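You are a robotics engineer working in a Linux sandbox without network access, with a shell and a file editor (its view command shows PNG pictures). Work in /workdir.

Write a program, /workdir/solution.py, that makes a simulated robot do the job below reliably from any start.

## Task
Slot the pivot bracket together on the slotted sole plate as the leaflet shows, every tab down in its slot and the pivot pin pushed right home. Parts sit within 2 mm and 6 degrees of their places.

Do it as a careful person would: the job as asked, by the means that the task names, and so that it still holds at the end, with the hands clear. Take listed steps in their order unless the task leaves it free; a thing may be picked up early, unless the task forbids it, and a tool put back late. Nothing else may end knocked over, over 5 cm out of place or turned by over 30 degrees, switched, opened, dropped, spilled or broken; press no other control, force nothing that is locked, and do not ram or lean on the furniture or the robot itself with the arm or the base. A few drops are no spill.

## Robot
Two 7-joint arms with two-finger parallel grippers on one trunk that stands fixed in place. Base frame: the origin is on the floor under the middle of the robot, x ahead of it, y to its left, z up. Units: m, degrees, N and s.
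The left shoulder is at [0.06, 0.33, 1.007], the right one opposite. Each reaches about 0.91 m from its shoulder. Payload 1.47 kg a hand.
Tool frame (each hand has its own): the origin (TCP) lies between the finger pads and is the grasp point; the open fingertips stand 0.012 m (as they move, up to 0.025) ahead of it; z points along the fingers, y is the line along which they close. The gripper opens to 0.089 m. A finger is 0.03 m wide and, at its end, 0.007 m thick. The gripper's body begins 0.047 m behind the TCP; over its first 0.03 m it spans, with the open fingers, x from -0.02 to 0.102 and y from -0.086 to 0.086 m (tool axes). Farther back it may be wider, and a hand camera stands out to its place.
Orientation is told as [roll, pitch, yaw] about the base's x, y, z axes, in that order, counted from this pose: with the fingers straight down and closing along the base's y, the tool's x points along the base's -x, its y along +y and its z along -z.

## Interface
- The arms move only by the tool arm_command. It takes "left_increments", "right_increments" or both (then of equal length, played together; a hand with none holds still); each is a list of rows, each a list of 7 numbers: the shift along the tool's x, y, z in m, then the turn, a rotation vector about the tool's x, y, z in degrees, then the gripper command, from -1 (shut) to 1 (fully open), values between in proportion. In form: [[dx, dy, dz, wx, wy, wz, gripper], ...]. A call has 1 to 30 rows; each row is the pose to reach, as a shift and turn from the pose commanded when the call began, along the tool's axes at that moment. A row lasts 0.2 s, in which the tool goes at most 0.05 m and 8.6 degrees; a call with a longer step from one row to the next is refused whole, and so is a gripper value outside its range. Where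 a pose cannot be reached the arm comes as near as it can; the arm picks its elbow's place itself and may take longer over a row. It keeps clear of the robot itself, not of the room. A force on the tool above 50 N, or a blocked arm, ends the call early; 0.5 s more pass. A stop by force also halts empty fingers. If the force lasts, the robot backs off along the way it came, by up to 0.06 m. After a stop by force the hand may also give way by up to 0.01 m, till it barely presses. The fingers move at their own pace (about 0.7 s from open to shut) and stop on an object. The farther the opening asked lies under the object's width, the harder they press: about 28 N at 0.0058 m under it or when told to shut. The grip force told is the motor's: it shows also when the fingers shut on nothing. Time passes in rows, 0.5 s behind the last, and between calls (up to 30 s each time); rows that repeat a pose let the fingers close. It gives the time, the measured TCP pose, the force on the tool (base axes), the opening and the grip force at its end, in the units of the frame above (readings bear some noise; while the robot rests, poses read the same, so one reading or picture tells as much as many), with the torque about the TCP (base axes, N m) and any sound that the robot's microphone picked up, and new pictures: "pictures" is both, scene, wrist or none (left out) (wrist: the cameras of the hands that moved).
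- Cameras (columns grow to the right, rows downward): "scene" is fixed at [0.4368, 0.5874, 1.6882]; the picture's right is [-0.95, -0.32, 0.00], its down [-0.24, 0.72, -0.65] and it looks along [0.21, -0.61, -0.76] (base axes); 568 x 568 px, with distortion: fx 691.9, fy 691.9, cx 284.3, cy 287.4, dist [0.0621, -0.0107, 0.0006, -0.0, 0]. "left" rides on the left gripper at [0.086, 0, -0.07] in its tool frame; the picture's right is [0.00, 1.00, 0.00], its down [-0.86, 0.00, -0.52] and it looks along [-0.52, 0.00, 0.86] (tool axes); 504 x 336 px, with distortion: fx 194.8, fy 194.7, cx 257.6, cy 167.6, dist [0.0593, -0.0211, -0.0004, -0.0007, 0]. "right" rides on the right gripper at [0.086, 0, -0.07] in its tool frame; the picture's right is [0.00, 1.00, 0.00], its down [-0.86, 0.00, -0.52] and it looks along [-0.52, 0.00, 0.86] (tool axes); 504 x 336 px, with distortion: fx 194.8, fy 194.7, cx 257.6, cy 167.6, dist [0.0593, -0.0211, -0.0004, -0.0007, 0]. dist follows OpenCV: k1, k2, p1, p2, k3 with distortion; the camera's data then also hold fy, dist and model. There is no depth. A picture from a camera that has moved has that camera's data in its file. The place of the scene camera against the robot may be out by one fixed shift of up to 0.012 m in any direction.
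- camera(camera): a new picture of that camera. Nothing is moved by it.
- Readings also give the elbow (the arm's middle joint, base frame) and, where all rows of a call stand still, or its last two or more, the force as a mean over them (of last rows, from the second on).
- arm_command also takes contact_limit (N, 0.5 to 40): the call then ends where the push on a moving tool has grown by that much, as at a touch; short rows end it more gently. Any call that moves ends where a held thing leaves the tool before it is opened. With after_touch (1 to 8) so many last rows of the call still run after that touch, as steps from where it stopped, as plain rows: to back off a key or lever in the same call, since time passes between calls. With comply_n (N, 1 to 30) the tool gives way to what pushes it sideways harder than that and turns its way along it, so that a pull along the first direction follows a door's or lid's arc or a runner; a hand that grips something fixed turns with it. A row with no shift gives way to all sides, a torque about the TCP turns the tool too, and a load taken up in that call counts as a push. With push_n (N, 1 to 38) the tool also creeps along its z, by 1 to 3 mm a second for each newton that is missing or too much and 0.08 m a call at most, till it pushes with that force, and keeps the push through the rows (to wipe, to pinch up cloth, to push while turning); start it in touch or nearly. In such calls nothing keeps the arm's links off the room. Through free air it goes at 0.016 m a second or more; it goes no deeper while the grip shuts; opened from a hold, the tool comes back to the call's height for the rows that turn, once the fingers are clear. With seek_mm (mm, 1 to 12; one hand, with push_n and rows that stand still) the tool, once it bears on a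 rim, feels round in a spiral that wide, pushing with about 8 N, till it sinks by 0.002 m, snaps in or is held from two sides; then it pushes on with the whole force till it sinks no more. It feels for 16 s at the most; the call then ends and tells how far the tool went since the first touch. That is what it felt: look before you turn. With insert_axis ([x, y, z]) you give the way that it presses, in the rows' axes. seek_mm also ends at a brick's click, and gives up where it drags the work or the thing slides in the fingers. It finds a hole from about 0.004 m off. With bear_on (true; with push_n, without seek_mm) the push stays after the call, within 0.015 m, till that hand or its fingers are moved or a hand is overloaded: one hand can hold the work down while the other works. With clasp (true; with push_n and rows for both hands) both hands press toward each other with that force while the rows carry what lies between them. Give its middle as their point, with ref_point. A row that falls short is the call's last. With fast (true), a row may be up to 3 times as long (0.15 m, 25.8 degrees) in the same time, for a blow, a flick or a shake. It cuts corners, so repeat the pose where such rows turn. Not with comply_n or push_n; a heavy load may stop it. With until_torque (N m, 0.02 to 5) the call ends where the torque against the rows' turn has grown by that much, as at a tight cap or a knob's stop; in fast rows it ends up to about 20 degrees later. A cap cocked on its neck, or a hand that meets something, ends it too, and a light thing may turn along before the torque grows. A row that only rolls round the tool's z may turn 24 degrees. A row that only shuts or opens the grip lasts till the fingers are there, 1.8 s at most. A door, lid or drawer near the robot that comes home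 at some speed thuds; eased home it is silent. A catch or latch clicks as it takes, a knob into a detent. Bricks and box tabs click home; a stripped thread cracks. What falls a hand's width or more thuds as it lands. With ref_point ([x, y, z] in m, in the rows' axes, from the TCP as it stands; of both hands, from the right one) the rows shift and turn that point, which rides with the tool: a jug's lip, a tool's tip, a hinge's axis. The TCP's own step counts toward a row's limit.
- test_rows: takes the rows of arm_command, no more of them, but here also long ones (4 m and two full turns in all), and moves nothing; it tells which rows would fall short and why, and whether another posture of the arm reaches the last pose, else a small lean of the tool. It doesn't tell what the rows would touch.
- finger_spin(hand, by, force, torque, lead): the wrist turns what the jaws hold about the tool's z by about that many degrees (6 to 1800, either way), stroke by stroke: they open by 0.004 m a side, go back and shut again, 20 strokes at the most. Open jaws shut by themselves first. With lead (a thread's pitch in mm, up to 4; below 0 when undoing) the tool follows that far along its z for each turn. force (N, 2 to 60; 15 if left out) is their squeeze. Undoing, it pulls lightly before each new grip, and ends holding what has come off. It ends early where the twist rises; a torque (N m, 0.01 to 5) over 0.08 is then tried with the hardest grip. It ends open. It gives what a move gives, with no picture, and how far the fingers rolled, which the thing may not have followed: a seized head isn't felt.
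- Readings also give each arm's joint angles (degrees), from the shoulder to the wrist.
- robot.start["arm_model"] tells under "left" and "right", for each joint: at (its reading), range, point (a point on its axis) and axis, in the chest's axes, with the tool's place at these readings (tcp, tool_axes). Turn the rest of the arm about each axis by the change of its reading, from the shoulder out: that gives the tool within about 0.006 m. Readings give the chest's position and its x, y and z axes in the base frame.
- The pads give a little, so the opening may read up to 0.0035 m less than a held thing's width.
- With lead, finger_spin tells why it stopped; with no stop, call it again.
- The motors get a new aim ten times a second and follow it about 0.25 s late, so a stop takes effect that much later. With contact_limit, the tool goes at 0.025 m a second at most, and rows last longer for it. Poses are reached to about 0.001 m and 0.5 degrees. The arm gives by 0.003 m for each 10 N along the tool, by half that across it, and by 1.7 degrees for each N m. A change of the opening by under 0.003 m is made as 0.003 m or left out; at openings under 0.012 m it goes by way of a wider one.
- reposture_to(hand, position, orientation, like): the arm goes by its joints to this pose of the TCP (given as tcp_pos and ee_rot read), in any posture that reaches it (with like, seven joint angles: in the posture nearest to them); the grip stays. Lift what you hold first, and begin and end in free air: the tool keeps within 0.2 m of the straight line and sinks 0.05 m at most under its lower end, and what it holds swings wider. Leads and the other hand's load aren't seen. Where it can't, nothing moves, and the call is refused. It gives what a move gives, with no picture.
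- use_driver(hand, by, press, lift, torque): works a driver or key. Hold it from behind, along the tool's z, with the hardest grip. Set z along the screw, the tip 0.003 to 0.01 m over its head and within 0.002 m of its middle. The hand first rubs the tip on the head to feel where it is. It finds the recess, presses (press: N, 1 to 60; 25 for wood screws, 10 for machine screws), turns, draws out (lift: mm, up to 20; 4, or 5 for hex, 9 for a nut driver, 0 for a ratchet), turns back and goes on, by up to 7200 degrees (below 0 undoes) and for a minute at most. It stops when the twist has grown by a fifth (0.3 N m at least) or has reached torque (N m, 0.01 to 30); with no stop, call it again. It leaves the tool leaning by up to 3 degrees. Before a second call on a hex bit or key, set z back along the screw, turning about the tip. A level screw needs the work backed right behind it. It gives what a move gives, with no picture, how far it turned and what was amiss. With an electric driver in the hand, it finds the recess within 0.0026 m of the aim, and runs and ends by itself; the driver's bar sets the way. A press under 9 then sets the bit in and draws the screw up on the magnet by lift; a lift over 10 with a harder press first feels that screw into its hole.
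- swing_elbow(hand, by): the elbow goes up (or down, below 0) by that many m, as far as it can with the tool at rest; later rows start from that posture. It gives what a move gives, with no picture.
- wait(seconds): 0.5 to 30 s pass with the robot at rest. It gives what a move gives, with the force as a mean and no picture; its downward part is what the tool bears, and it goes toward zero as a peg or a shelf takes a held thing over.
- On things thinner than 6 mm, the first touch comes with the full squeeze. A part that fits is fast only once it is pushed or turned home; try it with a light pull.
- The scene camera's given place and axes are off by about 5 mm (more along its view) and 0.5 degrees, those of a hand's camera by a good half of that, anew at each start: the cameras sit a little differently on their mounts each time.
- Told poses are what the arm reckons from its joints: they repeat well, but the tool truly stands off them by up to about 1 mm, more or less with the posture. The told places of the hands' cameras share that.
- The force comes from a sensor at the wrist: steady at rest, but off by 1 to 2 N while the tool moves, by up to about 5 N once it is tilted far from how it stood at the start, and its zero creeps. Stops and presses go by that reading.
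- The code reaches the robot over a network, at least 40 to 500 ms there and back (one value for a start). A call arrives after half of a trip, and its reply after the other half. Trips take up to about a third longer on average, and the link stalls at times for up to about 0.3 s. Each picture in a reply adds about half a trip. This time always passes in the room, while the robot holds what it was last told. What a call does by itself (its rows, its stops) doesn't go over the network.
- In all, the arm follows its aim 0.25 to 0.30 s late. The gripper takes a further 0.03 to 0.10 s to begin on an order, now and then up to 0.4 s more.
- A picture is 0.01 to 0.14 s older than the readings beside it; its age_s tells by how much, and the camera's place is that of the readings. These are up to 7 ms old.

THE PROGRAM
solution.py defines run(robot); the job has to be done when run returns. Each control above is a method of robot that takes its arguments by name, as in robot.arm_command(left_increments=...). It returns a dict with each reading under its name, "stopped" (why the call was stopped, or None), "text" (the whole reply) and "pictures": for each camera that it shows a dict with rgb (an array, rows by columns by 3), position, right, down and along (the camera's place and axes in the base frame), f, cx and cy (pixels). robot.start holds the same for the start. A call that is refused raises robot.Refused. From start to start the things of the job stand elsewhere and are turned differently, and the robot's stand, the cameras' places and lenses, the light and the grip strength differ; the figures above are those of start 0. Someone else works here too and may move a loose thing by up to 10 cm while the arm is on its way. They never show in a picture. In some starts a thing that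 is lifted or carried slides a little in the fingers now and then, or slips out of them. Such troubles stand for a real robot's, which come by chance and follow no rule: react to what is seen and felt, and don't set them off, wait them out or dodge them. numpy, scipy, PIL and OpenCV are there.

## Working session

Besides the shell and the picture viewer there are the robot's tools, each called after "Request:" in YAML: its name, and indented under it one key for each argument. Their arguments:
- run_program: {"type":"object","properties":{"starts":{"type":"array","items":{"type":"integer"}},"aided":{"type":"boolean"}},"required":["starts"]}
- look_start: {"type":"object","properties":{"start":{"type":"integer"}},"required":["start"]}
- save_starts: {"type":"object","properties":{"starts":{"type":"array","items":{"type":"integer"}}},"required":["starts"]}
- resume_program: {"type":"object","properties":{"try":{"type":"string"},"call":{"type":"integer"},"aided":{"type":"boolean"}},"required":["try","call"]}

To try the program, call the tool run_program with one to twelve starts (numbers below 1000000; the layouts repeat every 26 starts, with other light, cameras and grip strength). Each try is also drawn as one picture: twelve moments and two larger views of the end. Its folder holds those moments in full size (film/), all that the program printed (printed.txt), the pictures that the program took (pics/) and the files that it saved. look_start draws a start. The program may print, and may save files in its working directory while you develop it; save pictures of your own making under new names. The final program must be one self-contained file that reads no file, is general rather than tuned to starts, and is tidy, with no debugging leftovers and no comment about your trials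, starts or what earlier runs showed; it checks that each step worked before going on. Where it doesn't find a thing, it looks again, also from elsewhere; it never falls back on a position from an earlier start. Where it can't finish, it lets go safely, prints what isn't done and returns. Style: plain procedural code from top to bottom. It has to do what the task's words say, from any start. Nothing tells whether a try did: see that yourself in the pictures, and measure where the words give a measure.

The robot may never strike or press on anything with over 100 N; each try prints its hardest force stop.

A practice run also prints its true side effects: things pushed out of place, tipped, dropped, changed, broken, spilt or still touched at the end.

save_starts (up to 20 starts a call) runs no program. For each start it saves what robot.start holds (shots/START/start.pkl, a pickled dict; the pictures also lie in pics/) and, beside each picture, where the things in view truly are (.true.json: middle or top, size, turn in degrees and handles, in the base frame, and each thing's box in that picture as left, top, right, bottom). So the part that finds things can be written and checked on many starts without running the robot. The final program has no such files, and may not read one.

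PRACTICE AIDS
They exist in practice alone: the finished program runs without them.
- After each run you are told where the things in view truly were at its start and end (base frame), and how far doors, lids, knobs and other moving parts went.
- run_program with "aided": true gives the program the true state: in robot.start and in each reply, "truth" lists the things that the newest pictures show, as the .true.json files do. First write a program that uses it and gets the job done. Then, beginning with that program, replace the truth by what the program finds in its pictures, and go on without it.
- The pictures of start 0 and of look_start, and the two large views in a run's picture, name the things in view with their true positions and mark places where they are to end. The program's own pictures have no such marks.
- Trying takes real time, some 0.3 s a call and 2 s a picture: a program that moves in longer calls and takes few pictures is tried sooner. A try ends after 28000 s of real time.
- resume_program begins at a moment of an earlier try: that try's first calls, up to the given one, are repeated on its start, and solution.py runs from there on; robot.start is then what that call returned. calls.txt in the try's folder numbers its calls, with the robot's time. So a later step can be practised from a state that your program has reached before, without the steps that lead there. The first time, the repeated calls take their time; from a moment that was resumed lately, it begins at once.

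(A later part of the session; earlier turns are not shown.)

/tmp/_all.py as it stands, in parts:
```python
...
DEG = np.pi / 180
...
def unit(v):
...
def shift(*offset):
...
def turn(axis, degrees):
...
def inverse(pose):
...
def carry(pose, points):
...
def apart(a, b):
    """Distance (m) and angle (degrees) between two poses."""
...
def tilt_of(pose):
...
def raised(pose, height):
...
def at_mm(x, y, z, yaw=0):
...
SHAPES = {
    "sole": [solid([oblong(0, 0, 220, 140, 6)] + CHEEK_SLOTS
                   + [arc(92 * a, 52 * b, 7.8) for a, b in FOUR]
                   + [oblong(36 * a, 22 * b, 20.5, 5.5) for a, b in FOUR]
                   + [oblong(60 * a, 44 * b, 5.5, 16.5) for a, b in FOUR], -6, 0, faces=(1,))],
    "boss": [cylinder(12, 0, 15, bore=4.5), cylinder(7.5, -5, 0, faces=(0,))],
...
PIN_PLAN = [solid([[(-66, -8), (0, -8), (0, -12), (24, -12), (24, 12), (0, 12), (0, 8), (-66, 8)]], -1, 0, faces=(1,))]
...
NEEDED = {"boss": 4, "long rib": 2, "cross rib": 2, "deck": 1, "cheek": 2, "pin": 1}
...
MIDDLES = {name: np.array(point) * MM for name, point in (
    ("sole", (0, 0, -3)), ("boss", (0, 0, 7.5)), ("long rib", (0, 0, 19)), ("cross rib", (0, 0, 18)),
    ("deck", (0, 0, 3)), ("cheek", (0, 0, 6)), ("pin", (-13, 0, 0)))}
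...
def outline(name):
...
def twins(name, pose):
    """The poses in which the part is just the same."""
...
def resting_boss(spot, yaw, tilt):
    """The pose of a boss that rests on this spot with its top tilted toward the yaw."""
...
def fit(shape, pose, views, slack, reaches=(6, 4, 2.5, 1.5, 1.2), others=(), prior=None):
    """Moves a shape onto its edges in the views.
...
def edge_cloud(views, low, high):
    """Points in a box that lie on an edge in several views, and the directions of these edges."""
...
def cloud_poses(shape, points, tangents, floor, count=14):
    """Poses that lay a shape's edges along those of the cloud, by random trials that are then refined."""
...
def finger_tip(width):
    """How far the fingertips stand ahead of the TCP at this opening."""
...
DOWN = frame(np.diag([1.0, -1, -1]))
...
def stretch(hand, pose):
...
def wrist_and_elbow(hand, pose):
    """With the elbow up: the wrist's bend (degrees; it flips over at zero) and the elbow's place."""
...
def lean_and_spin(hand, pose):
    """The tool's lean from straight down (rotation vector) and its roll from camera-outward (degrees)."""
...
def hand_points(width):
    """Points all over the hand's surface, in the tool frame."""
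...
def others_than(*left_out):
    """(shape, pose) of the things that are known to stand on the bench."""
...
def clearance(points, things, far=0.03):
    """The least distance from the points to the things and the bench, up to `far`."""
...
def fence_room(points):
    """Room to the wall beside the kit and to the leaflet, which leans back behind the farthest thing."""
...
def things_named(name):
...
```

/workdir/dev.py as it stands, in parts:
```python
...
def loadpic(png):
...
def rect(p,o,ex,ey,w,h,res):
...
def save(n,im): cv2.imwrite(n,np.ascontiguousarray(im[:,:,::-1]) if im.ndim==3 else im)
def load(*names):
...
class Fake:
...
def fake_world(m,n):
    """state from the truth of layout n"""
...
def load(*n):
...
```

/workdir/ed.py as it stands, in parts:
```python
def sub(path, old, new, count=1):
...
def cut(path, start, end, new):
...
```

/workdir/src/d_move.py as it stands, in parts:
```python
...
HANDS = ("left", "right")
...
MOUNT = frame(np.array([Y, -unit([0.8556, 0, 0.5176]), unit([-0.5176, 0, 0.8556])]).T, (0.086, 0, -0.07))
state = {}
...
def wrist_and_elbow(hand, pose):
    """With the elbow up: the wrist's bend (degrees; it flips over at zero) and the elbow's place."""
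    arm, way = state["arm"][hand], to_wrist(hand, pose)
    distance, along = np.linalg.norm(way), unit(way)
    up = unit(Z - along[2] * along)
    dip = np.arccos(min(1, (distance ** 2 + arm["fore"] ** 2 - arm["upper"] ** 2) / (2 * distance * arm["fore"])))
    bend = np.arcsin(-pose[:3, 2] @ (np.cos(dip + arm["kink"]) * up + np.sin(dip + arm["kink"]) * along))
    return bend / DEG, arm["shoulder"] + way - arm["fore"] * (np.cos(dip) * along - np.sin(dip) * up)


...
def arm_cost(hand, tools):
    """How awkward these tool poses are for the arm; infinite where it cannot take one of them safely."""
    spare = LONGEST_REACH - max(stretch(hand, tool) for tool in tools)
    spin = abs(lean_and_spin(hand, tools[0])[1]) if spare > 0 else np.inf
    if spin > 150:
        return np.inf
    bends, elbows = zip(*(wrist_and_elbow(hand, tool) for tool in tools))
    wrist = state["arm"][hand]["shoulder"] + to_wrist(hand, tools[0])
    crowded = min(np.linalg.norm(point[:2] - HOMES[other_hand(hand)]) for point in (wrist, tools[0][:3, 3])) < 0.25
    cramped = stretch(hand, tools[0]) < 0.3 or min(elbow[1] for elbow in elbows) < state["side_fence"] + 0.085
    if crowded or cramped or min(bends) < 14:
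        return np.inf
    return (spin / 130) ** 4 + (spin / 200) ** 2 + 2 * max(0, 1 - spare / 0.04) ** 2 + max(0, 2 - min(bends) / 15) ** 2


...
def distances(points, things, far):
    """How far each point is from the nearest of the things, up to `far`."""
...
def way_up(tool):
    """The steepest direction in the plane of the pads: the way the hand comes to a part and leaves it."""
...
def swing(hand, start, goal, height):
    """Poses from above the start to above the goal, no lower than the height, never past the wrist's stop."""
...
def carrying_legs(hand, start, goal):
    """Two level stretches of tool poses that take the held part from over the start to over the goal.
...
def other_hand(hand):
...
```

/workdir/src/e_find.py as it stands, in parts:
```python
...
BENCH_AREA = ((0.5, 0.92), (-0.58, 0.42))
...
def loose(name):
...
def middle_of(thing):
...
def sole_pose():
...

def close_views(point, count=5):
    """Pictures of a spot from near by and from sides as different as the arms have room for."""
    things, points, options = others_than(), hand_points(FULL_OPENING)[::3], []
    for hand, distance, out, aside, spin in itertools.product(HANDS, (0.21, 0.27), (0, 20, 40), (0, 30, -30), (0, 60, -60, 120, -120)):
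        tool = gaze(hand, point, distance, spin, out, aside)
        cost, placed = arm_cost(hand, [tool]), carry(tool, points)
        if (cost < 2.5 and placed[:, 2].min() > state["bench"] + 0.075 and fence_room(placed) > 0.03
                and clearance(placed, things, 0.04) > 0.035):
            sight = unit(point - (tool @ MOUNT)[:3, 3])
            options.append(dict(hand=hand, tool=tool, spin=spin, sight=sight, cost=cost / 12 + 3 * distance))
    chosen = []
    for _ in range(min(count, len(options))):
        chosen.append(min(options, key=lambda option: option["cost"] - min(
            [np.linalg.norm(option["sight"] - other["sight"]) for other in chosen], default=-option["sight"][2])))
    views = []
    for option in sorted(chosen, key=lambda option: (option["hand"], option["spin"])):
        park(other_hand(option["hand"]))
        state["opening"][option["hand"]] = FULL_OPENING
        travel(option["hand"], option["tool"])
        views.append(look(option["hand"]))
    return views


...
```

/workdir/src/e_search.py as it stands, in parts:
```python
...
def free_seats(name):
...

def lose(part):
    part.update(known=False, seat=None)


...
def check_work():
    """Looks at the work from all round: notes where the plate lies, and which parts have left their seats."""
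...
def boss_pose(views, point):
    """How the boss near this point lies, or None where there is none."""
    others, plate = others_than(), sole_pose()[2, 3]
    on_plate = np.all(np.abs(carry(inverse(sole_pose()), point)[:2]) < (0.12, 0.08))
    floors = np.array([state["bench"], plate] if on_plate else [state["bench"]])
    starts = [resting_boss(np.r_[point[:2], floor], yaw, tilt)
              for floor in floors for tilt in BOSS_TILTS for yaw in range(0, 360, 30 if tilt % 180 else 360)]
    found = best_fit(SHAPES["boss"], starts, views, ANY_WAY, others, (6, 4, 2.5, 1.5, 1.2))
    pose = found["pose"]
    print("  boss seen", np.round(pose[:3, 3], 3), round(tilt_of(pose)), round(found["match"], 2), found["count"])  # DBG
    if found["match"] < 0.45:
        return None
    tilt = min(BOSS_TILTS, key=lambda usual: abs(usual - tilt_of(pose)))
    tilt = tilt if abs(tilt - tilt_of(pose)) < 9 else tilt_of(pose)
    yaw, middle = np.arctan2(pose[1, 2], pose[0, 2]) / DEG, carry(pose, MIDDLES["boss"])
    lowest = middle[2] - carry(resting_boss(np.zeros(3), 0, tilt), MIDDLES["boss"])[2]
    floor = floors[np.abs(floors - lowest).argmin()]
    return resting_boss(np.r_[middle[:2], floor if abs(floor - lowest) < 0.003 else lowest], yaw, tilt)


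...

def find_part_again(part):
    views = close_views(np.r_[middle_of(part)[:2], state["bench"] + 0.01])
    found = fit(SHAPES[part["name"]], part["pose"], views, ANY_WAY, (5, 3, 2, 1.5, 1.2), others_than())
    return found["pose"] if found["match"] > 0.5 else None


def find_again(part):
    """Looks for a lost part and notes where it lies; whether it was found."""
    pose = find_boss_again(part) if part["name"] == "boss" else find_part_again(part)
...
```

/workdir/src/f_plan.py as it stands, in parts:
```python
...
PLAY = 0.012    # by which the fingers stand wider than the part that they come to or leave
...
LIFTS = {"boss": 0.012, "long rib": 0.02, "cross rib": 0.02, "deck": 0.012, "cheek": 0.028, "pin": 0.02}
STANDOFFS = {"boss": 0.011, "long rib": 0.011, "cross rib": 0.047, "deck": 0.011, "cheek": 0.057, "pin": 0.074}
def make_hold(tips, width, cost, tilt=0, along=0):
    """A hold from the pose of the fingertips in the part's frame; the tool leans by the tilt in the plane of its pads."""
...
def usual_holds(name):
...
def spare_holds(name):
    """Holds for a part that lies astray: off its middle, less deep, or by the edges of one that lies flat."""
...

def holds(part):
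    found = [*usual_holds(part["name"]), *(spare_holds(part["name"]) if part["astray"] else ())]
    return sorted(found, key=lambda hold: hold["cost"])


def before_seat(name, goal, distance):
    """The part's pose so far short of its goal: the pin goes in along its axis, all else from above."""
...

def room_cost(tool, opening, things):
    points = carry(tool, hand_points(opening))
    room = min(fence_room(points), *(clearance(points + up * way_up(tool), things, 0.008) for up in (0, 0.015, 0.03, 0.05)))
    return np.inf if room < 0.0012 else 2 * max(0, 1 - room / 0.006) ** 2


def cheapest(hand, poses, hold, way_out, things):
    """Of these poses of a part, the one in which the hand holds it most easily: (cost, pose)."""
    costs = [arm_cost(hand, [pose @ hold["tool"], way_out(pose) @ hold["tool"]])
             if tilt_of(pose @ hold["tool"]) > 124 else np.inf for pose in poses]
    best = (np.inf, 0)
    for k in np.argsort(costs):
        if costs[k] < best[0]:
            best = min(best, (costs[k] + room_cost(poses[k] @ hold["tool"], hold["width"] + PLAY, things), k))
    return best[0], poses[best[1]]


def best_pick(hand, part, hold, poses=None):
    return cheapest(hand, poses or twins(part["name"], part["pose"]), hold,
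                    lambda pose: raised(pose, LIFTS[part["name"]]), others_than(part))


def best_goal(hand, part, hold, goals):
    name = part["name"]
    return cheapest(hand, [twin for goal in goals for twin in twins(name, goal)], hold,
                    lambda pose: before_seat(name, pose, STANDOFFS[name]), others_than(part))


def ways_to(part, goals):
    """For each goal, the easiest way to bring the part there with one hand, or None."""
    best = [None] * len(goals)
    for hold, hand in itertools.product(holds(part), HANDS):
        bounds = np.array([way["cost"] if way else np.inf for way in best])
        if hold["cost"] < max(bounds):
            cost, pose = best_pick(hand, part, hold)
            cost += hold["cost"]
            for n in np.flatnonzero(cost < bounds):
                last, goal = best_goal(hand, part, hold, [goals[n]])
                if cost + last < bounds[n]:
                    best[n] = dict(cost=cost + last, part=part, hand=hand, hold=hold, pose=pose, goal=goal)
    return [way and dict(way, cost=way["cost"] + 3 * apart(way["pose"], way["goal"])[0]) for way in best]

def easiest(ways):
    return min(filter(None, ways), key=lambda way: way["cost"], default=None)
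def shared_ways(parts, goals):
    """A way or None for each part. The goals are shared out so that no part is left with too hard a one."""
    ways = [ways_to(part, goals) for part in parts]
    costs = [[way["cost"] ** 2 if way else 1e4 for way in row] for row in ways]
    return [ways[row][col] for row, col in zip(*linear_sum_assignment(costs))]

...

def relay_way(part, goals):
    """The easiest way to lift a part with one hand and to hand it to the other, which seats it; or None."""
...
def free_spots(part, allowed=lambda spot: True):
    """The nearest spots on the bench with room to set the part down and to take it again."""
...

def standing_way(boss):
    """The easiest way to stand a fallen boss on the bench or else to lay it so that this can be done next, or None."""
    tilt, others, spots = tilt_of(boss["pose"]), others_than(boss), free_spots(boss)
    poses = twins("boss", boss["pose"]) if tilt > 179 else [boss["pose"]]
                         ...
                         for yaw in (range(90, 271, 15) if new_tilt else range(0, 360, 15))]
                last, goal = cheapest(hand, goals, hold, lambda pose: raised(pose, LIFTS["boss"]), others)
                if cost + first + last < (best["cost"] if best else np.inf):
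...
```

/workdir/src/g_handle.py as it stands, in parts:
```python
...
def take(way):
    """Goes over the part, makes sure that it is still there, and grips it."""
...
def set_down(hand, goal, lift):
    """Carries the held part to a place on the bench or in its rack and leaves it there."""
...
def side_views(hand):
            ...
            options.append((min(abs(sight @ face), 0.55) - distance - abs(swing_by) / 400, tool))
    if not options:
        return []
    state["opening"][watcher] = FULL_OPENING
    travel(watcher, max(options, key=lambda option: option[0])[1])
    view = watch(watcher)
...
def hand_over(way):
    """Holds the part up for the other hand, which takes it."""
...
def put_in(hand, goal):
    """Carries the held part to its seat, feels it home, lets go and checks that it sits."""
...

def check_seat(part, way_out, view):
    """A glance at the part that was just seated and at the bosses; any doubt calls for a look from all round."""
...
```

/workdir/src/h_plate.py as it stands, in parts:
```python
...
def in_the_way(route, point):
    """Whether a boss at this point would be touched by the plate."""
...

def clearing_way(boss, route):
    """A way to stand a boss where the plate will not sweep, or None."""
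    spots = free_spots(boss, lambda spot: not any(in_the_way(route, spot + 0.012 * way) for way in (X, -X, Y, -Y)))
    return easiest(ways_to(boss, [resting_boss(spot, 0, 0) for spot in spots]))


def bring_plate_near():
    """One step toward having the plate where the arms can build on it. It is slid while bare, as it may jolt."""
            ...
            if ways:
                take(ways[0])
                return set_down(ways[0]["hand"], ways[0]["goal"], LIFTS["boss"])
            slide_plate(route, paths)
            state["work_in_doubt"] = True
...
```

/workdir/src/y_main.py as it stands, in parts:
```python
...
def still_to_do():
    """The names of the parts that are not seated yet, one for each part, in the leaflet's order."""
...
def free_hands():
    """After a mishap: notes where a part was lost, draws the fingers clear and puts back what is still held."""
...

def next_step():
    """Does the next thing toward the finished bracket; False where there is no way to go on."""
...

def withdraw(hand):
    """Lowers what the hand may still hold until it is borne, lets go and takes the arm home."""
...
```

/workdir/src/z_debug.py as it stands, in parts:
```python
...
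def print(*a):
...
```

View /workdir/v/a.png

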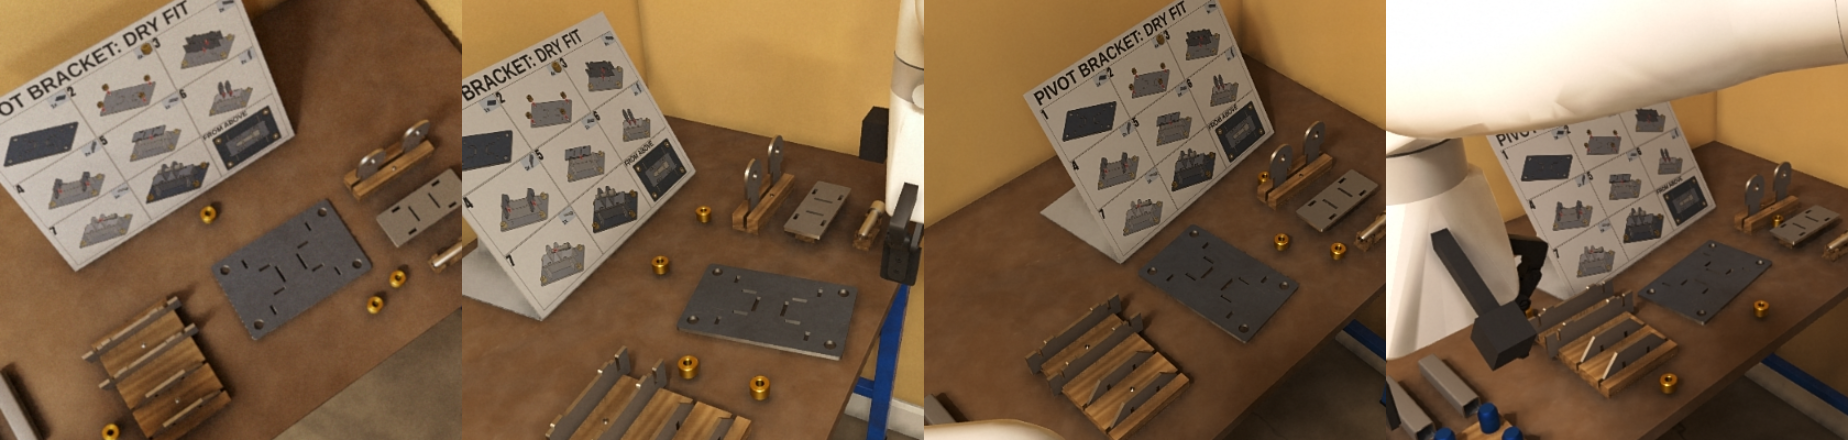

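```bash
cd /workdir; cat > q.py <<'EOF'
from dev import *
import itertools
m=load(*"abcdefghy")
print(Fake(0).start['arm_model']['right']['range'])
for n,xy in ((21,(.839,-.216)),(2,(.803,-.2)),(19,(.729,-.279))):
    o=fake_world(m,n); S=m.state
    if n==21: print(S['arm']['right'])
    b=min(m.things_named('boss'),key=lambda b:np.linalg.norm(b['pose'][:2,3]-xy)); th=m.others_than(b)
    R=[]; H=m.hand_points(.032)
    for az,tilt,side,along,z0 in itertools.product(range(0,360,6),range(-20,71,10),(0,-15,15,-30,30),(0,9,-9),(2.5,7)):
        sin=abs(np.sin(np.radians(tilt)))
        T=b['pose']@m.at_mm(0,0,7.5,az)@m.turn(m.X,side)@m.shift(0,0,(z0-7.5+(15-along*np.sign(tilt))*sin)*1e-3)@m.DOWN@m.turn(m.Y,tilt)@m.shift(along*1e-3,0,-m.finger_tip(.024))
        if m.stretch('right',m.raised(T,.012))>m.LONGEST_REACH or abs(m.lean_and_spin('right',T)[1])>168: continue
        if z0+(15-along*np.sign(tilt))*sin-11*np.tan(np.radians(abs(tilt)))*0>22: continue
        pts=m.carry(T,H); c=m.clearance(pts,th,.008)
        if c>.001: R.append((round(c*1e3,1),round(m.lean_and_spin('right',T)[1]),tilt,side,along,z0,round(m.fence_room(pts)*1e3),round(m.wrist_and_elbow('right',T)[0]),round((m.LONGEST_REACH-m.stretch('right',T))*1e3)))
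    print('layout',n,len(R),'(clear,spin,tilt,side,along,z0,fence,bend,spare)')
    for s in (0,15,30):
        for r in sorted([r for r in R if abs(r[3])==s],reverse=True)[:7]: print('  ',*r)
EOF
time python3 q.py
```

```text
[[-175.0, 175.0], [-116.0, 118.0], [-175.0, 175.0], [-3.0, 181.0], [-175.0, 175.0], [-95.0, 178.0], [-175.0, 175.0]]
{'shoulder': array([ 0.06, -0.33,  1.01]), 'upper': np.float64(0.29768335526192924), 'fore': np.float64(0.3511424070088943), 'kink': np.float64(0.222375689440612), 'wrist_offset': np.float64(0.07607371790660114), 'tool_length': np.float64(0.24673177631563156)}
layout 21 125 (clear,spin,tilt,side,along,z0,fence,bend,spare)
   8.0 166 -20 0 -9 7 13 45 8
   8.0 -64 60 0 0 7 18 21 -1
   8.0 -158 -20 0 0 7 14 44 12
   8.0 -164 -20 0 0 7 15 42 15
   8.0 -164 -20 0 -9 7 8 45 7
   7.8 166 -20 0 -9 2.5 10 44 8
   7.8 160 -20 0 -9 7 11 46 5
   6.3 164 -20 -15 -9 7 14 35 21
   6.3 153 -10 -15 0 7 17 52 0
   6.3 0 20 -15 0 7 23 41 13
   6.3 -6 20 -15 0 7 20 45 5
   6.3 -86 30 15 -9 7 20 42 2
   6.3 -145 -10 15 9 7 19 46 12
   6.3 -150 -20 15 -9 7 11 32 29
layout 2 2 (clear,spin,tilt,side,along,z0,fence,bend,spare)
   1.4 -10 10 0 9 7 0 60 0
   2.1 -5 10 15 9 7 -8 55 3
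layout 19 47 (clear,spin,tilt,side,along,z0,fence,bend,spare)
   5.0 -4 0 0 -9 7 87 56 56
   5.0 -4 0 0 -9 2.5 85 55 56
   3.7 -4 50 0 9 7 127 -32 203
   3.1 -4 40 0 0 7 129 -15 195
   2.7 2 0 0 -9 7 87 56 56
   2.7 2 0 0 -9 2.5 84 55 56
   2.7 -10 0 0 -9 7 87 56 55
   5.0 -4 0 15 -9 7 77 52 57
   5.0 -5 0 -15 -9 7 83 57 47
   3.0 2 0 15 -9 7 77 55 50
   3.0 -11 0 -15 -9 7 79 60 39
   2.4 6 -10 -15 -9 7 64 70 13
   2.2 1 0 -15 -9 7 88 54 54
   2.2 -10 0 15 -9 7 79 49 65
real	1m9.997s
user	1m10.108s
sys	0m0.068s
```

```bash
cd /workdir; python3 - <<'EOF'
from ed import *
# arm
sub('d_move.py','''    """With the elbow up: the wrist's bend (degrees; it flips over at zero) and the elbow's place."""''','''    """With the elbow up: how far the wrist is from straight, where it would flip over (degrees), and the elbow's place."""''')
sub('d_move.py','''    bend = np.arcsin(-pose[:3, 2] @ (np.cos(dip + arm["kink"]) * up + np.sin(dip + arm["kink"]) * along))
    return bend / DEG, arm''','''    down = np.arcsin(-pose[:3, 2] @ (np.cos(dip + arm["kink"]) * up + np.sin(dip + arm["kink"]) * along))
    aside = np.arcsin(np.linalg.det([pose[:3, 2], along, up]))
    return (down + 0.4 * abs(aside)) / DEG, arm''')
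sub('d_move.py','if spin > 150:','if spin > 165:')
# views
sub('e_find.py','def close_views(point, count=5):','def close_views(point, count=6):')
sub('e_find.py','''        cost, placed = arm_cost(hand, [tool]), carry(tool, points)
        if (cost < 2.5 and placed[:, 2].min() > state["bench"] + 0.075 and fence_room(placed) > 0.03
                and clearance(placed, things, 0.04) > 0.035):
            sight = unit(point - (tool @ MOUNT)[:3, 3])
''','''        cost, placed, sight = arm_cost(hand, [tool]), carry(tool, points), unit(point - (tool @ MOUNT)[:3, 3])
        if (cost < 2.5 and sight[2] < -0.7 and placed[:, 2].min() > state["bench"] + 0.075
                and fence_room(placed) > 0.03 and clearance(placed, things, 0.04) > 0.035):
''')
sub('e_find.py','''    chosen = []
''','''    if not options:
        return close_views(point + 0.03 * unit(sole_pose()[:3, 3] - point) + 0.005 * Z, count)
    chosen = []
''')
cut('e_search.py','def find_part_again','def find_again','''def part_pose(part, views, spot):
    """The best fit of a lost rib, deck, cheek or pin to these views of a spot, however it lies; or None."""
    name, others, bench = part["name"], others_than(), state["bench"]
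    points, tangents = edge_cloud(views, np.r_[spot[:2] - 0.16, bench - 0.004], np.r_[spot[:2] + 0.16, bench + 0.125])
    new = ((points[:, 2] > bench + 0.0025) & (distances(points, others, 0.003) > 0.0025) & (points[:, 1] < BENCH_AREA[1][1])
           & (points[:, 0] < state["far_fence"] + 0.05 + 0.55 * (points[:, 2] - bench)))
    starts = [part["pose"]]
    if new.sum() > 50:
        starts += cloud_poses(SHAPES[name] + PIN_PLAN * (name == "pin"), points[new], tangents[new], bench)
    centre, fits = shift((outline(name).min(0) + outline(name).max(0)) / 2), []
    for _ in range(2):
        fits += [fit(SHAPES[name], pose, views, (6, 6, 6, 10, 10, 10), (5, 3, 2, 1.5, 1.2), others) for pose in starts]
        fits = sorted((found for found in fits if found["count"] > 30 * len(views) and all(
            np.linalg.norm(carry(found["pose"], MIDDLES[name]) - middle_of(other)) > 0.006
            for other in things_named(name) if other["known"])), key=lambda found: -found["match"])
        starts = [found["pose"] @ centre @ change @ inverse(centre) for found in fits[:2]
                  for change in (turn(X, 180), turn(Z, 180), *(shift(0.004 * way) for way in (X, -X, Y, -Y, Z, -Z)))]
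    print("  part seen", name, np.round(spot[:2], 2), len(views), new.sum(), [round(float(f["match"]), 2) for f in fits[:8]], fits and (fits[0]["count"], np.round(carry(fits[0]["pose"], MIDDLES[name]), 3), round(tilt_of(fits[0]["pose"]))))  # DBG
    return fits[0] if fits else None


def right_way_up(name, pose):
    """The deck is the same on both faces, and the pin all round."""
    if name == "deck" and pose[2, 2] < 0:
        return pose @ shift(2 * MIDDLES[name]) @ turn(X, 180)
    if name == "pin":
        return pose @ turn(X, np.arctan2(-pose[2, 1], pose[2, 2]) / DEG)
    return pose


def find_part_again(part):
    """Where a lost part lies: first it is sought round its last place, then all over the bench."""
    last, level = middle_of(part), state["bench"] + 0.015
    spots = [np.array([x, y, level]) for x in (0.6, 0.78) for y in np.arange(state["side_fence"] + 0.12, 0.36, 0.2)]
    for spot in [np.r_[last[:2], level]] + sorted(spots, key=lambda spot: np.linalg.norm(spot - last)):
        found = part_pose(part, close_views(spot), spot)
        if found and found["match"] > 0.4:
            middle = carry(found["pose"], MIDDLES[part["name"]])
            if found["match"] < 0.55 or np.linalg.norm(middle - spot) > 0.07:
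                found = part_pose(dict(part, pose=found["pose"]), close_views(middle, 8), middle)
            if found and found["match"] > 0.47:
                return right_way_up(part["name"], found["pose"])
    return None


''')
# planner
sub('f_plan.py','''def holds(part):''','''def cramped_holds():
    """Holds for a boss that stands far off or close to other things, in fine steps."""
    for tilt, along, z, yaw in itertools.product((*range(-20, 20, 5), *range(20, 61, 10)), (0, 9, -9), (3, 7), (0, 5, 10)):
        rise = (15 - along * np.sign(tilt)) * abs(np.sin(tilt * DEG))
        if along * tilt >= 0:
            yield make_hold(at_mm(0, 0, z + rise, yaw) @ DOWN, 24, (tilt / 40) ** 2 + abs(along) / 12 + z / 10, tilt, along)


def holds(part):''')
sub('f_plan.py','''    found = [*usual_holds(part["name"]), *(spare_holds(part["name"]) if part["astray"] else ())]
    return sorted(found, key=lambda hold: hold["cost"])
''','''    return [*usual_holds(part["name"]), *(spare_holds(part["name"]) if part["astray"] else ())]
''')
cut('f_plan.py','def room_cost','def easiest','''def room_cost(tool, opening, things):
    """How tight it is for the hand to come to this pose; infinite where it would touch something."""
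    points = carry(tool, hand_points(opening))
    room = fence_room(points)
    for back in (0, 0.015, 0.03, 0.05):
        room = min(room, clearance(points + back * way_up(tool), things, 0.008))
        if room < 0.0012:
            return np.inf
    return 2 * max(0, 1 - room / 0.006) ** 2


def cheapest(hand, poses, hold, way_out, things, since=None):
    """Of these poses of a part, the one in which the hand holds it most easily: (cost, pose).

    since: the tool pose from which the hand comes, without its wrist flipping over.
    """
    tools = [pose @ hold["tool"] for pose in poses]
    costs = [arm_cost(hand, [tool, way_out(pose) @ hold["tool"]]) if tilt_of(tool) > 118 else np.inf
             for pose, tool in zip(poses, tools)]
    best = (np.inf, 0)
    for k in np.argsort(costs):
        if costs[k] < best[0] and (since is None or tilt_of(since) > 160
                                   or all(wrist_and_elbow(hand, tool)[0] > 6 for tool in swing(hand, since, tools[k], 0))):
            best = min(best, (costs[k] + room_cost(tools[k], hold["width"] + PLAY, things), k))
    return best[0], poses[best[1]]


def best_pick(hand, part, hold, poses=None, since=None):
    return cheapest(hand, poses or twins(part["name"], part["pose"]), hold,
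                    lambda pose: raised(pose, LIFTS[part["name"]]), others_than(part), since)


def best_goal(hand, part, hold, goals, since=None):
    name = part["name"]
    return cheapest(hand, [twin for goal in goals for twin in twins(name, goal)], hold,
                    lambda pose: before_seat(name, pose, STANDOFFS[name]), others_than(part), since)


def ways_to(part, goals, choices=None):
    """For each goal, the easiest way to bring the part there with one hand, or None."""
    best = [None] * len(goals)
    for hold, hand in itertools.product(sorted(choices or holds(part), key=lambda hold: hold["cost"]), HANDS):
        bounds = np.array([way["cost"] if way else np.inf for way in best])
        if (hold["cost"] < bounds).any():
            cost, pose = best_pick(hand, part, hold)
            cost += hold["cost"]
            for n in np.flatnonzero(cost < bounds):
                last, goal = best_goal(hand, part, hold, [goals[n]], pose @ hold["tool"])
                if cost + last < bounds[n]:
                    best[n] = dict(cost=cost + last, part=part, hand=hand, hold=hold, pose=pose, goal=goal)
    return [way and dict(way, cost=way["cost"] + 3 * apart(way["pose"], way["goal"])[0]) for way in best]


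''')
sub('f_plan.py','''    tilt, others, spots = tilt_of(boss["pose"]), others_than(boss), free_spots(boss)''','''    tilt, spots = tilt_of(boss["pose"]), free_spots(boss)''')
sub('f_plan.py','''cheapest(hand, goals, hold, lambda pose: raised(pose, LIFTS["boss"]), others)''','''best_pick(hand, boss, hold, goals, pose @ hold["tool"])''')
sub('f_plan.py','''def standing_way(boss):''','''def fetching_way(boss, allowed=lambda spot: True):
    """The easiest way to bring an upright boss to a free spot on the bench, or None."""
    goals = [resting_boss(spot, 0, 0) for spot in free_spots(boss, allowed)]
    return easiest(ways_to(boss, goals)) or easiest(ways_to(boss, goals, list(cramped_holds())))


def standing_way(boss):''')
sub('f_plan.py','''def relay_way(part, goals):''','''def is_open(name, goal):
    """Whether no loose part lies where one of this kind is to go."""
    strays = [(SHAPES[part["name"]], part["pose"]) for part in state["things"]
              if part["astray"] and part["known"] and part["seat"] is None and part["name"] != name]
    return all(distances(carry(before_seat(name, goal, back), outline(name)), strays, 0.004).min() > 0.003
               for back in np.arange(0, STANDOFFS[name] + 0.02, 0.01))


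def relay_way(part, goals):''')
cut('h_plate.py','def clearing_way','def bring_plate_near','''def clearing_way(boss, route):
    """A way to stand a boss where the plate will not sweep, or None."""
    return fetching_way(boss, lambda spot: not any(in_the_way(route, spot + 0.012 * way) for way in (X, -X, Y, -Y)))


''')
sub('h_plate.py','''                take(ways[0])
                return set_down(ways[0]["hand"], ways[0]["goal"], LIFTS["boss"])
''','''                return carry_out(ways[0])
''')
sub('g_handle.py','''def check_seat(part''','''def carry_out(way):
    """Takes a part and brings it to its goal, which is its seat or else a spot on the bench."""
    take(way)
    hand = way["hand"]
    if "meeting" in way:
        hand_over(way)
        hand = other_hand(hand)
    if way["goal"][2, 3] > sole_pose()[2, 3] - 0.0005 and is_on_plate(way["goal"][:3, 3]):
        put_in(hand, way["goal"])
    else:
        set_down(hand, way["goal"], LIFTS[way["part"]["name"]])


def check_seat(part''')
sub('g_handle.py','''way["goal"][2, 3] > sole_pose()[2, 3] - 0.0005 and is_on_plate''','is_on_plate')
sub('e_search.py','''    others, plate = others_than(), sole_pose()[2, 3]
    on_plate = np.all(np.abs(carry(inverse(sole_pose()), point)[:2]) < (0.12, 0.08))
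    floors = np.array([state["bench"], plate] if on_plate else [state["bench"]])
''','''    others, floors = others_than(), np.array([state["bench"]] + [sole_pose()[2, 3]] * is_on_plate(point))
''')
sub('e_search.py','''def lose(part):''','''def is_on_plate(point):
    return bool(np.all(np.abs(carry(inverse(sole_pose()), point)[:2]) < (0.12, 0.08)))


def lose(part):''')
cut('y_main.py','def next_step','def withdraw','''def way_for_bosses():
    """The next move with a boss: stand one up, fetch one that cannot be seated from where it is, or seat one."""
    bosses = loose("boss")
    upright = [boss for boss in bosses if tilt_of(boss["pose"]) < 1]
    for boss in bosses:
        way = standing_way(boss) if tilt_of(boss["pose"]) >= 1 else None
        if way:
            return way
    goals = [goal for goal in (sole_pose() @ seat for seat in free_seats("boss")) if is_open("boss", goal)]
    ways = shared_ways(upright, goals)
    for boss in upright:
        if not boss.get("fetched") and not any(way and way["part"] is boss for way in ways):
            boss["fetched"] = True
            way = fetching_way(boss)
            if way:
                return way
    return easiest(ways)


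def way_for(name):
    """The next move with a rib, the deck, a cheek or the pin; one that lies astray comes first."""
    goals = [goal for goal in (sole_pose() @ seat for seat in free_seats(name)) if is_open(name, goal)]
    for part in loose(name):
        if part["astray"] and goals:
            return easiest(ways_to(part, goals)) or relay_way(part, goals)
    return easiest(shared_ways(loose(name), goals))


def next_step():
    """Does the next thing toward the finished bracket; False where there is no way to go on."""
    to_do = still_to_do()
    if not state["plate_near"] and all(tilt_of(boss["pose"]) < 1 for boss in loose("boss")):
        bring_plate_near()
        return True
    way = way_for_bosses() if to_do[0] == "boss" else way_for(to_do[0])
    for part in state["things"]:
        if not way and to_do[0] == "boss" != part["name"] and part["astray"] and part["seat"] is None:
            way = way_for(part["name"])
    if way:
        carry_out(way)
        state["work_in_doubt"] |= not still_to_do()
    return bool(way)


def find_lost(names):
    return all(find_again(part) for name in names for part in things_named(name) if not part["known"])


def build():
    """Seats one part after the other. After a mishap it frees the hands, looks again and goes on."""
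    mishaps = handled = 0
    for _ in range(60):
        try:
            if handled < mishaps:
                free_hands()
                handled = mishaps
            if not find_lost(list(NEEDED)[1:]):
                return
            if state["work_in_doubt"]:
                check_work()
            if not find_lost(NEEDED) or not still_to_do() or not next_step():
                return
        except (RuntimeError, state["robot"].Refused) as trouble:
            print("Looking again:", trouble)
            mishaps, state["work_in_doubt"] = mishaps + 1, True
            if mishaps > 8:
                return


''')
sub('f_plan.py','''    """A way or None for each part. The goals are shared out so that no part is left with too hard a one."""
    ways = [ways_to(part, goals) for part in parts]
    costs = [[way["cost"] ** 2 if way else 1e4 for way in row] for row in ways]
''','''    """Ways (or None) that share the goals out, so that no part is left with too hard a one."""
    ways = [ways_to(part, goals) for part in parts]
    costs = np.reshape([[way["cost"] ** 2 if way else 1e4 for way in row] for row in ways], (len(parts), len(goals)))
''')
EOF
sh build.sh
cat > q.py <<'EOF'
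from dev import *
import time
m=load(*"abcdefghy")
for n,xy in ((17,(.861,.002)),(21,(.839,-.216)),(2,(.803,-.2)),(19,(.729,-.279))):
    o=fake_world(m,n); S=m.state
    b=min(m.things_named('boss'),key=lambda b:np.linalg.norm(b['pose'][:2,3]-xy)); t=time.time()
    w=m.fetching_way(b)
    if w is None: print(n,None,time.time()-t); continue
    H=w['hold']['tool']; T=w['pose']@H; h=w['hand']
    print(n,h,'cost %.1f lean %d spin %d -> %d'%(w['cost'],180-m.tilt_of(H),m.lean_and_spin(h,T)[1],m.lean_and_spin(h,w['goal']@H)[1]),w['goal'][:2,3],'clear %.1f'%(1e3*m.clearance(m.carry(T,m.hand_points(.036)),m.others_than(b))),'tip',m.carry(H,[0,0,.025])*1e3,'%.0f s'%(time.time()-t))
    b['known']=False; S['held'][h]=(b,m.inverse(H)); S['opening'][h]=0; S['reading'][h+'_gripper_width']=.024
    a=m.raised(T,.012); L=m.carrying_legs(h,a,m.raised(w['goal'],.012)@H); print('   rise',[round((l[0][2,3]-a[2,3])*1e3) for l in L],'%.0f s'%(time.time()-t))
EOF
python3 q.py
```

```text
17 left cost 6.6 lean 45 spin -7 -> 60 [0.61 0.02] clear 8.0 tip [ 6.25  0.   13.22] 0 s
   rise [0, 0] 0 s
21 right cost 3.0 lean 19 spin -18 -> -23 [ 0.75 -0.16] clear 2.0 tip [-0.06 -0.   12.29] 2 s
   rise [6, 6] 2 s
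2 None 2.8623058795928955
19 right cost 1.6 lean 0 spin -4 -> 0 [ 0.61 -0.18] clear 5.0 tip [-9.    0.    3.17] 5 s
   rise [24, 0] 6 s
```

```bash
cd /workdir; cat > q.py <<'EOF'
from dev import *
ims=[]
for n in range(26):
    p=loadpic(f'shots/{n}/pics/000_scene.png')
    im=rect(p,(0.85,-0.05,.74),(0,-1,0),(-1,0,0),.8,.3,.002).copy()
    for x in (.82,.86,.9,.94): cv2.line(im,(0,int((1.0-x)/.002)),(400,int((1.0-x)/.002)),(0,255,0) if x==.82 else (0,120,255),1)
    cv2.putText(im,str(n),(5,140),0,.6,(255,255,255),2); ims.append(im)
ims+=[ims[0]*0]*2
save('v/a.png',np.vstack([np.hstack(ims[i:i+4]) for i in range(0,28,4)]))
EOF
python3 q.py
```

```text
(no output)
```

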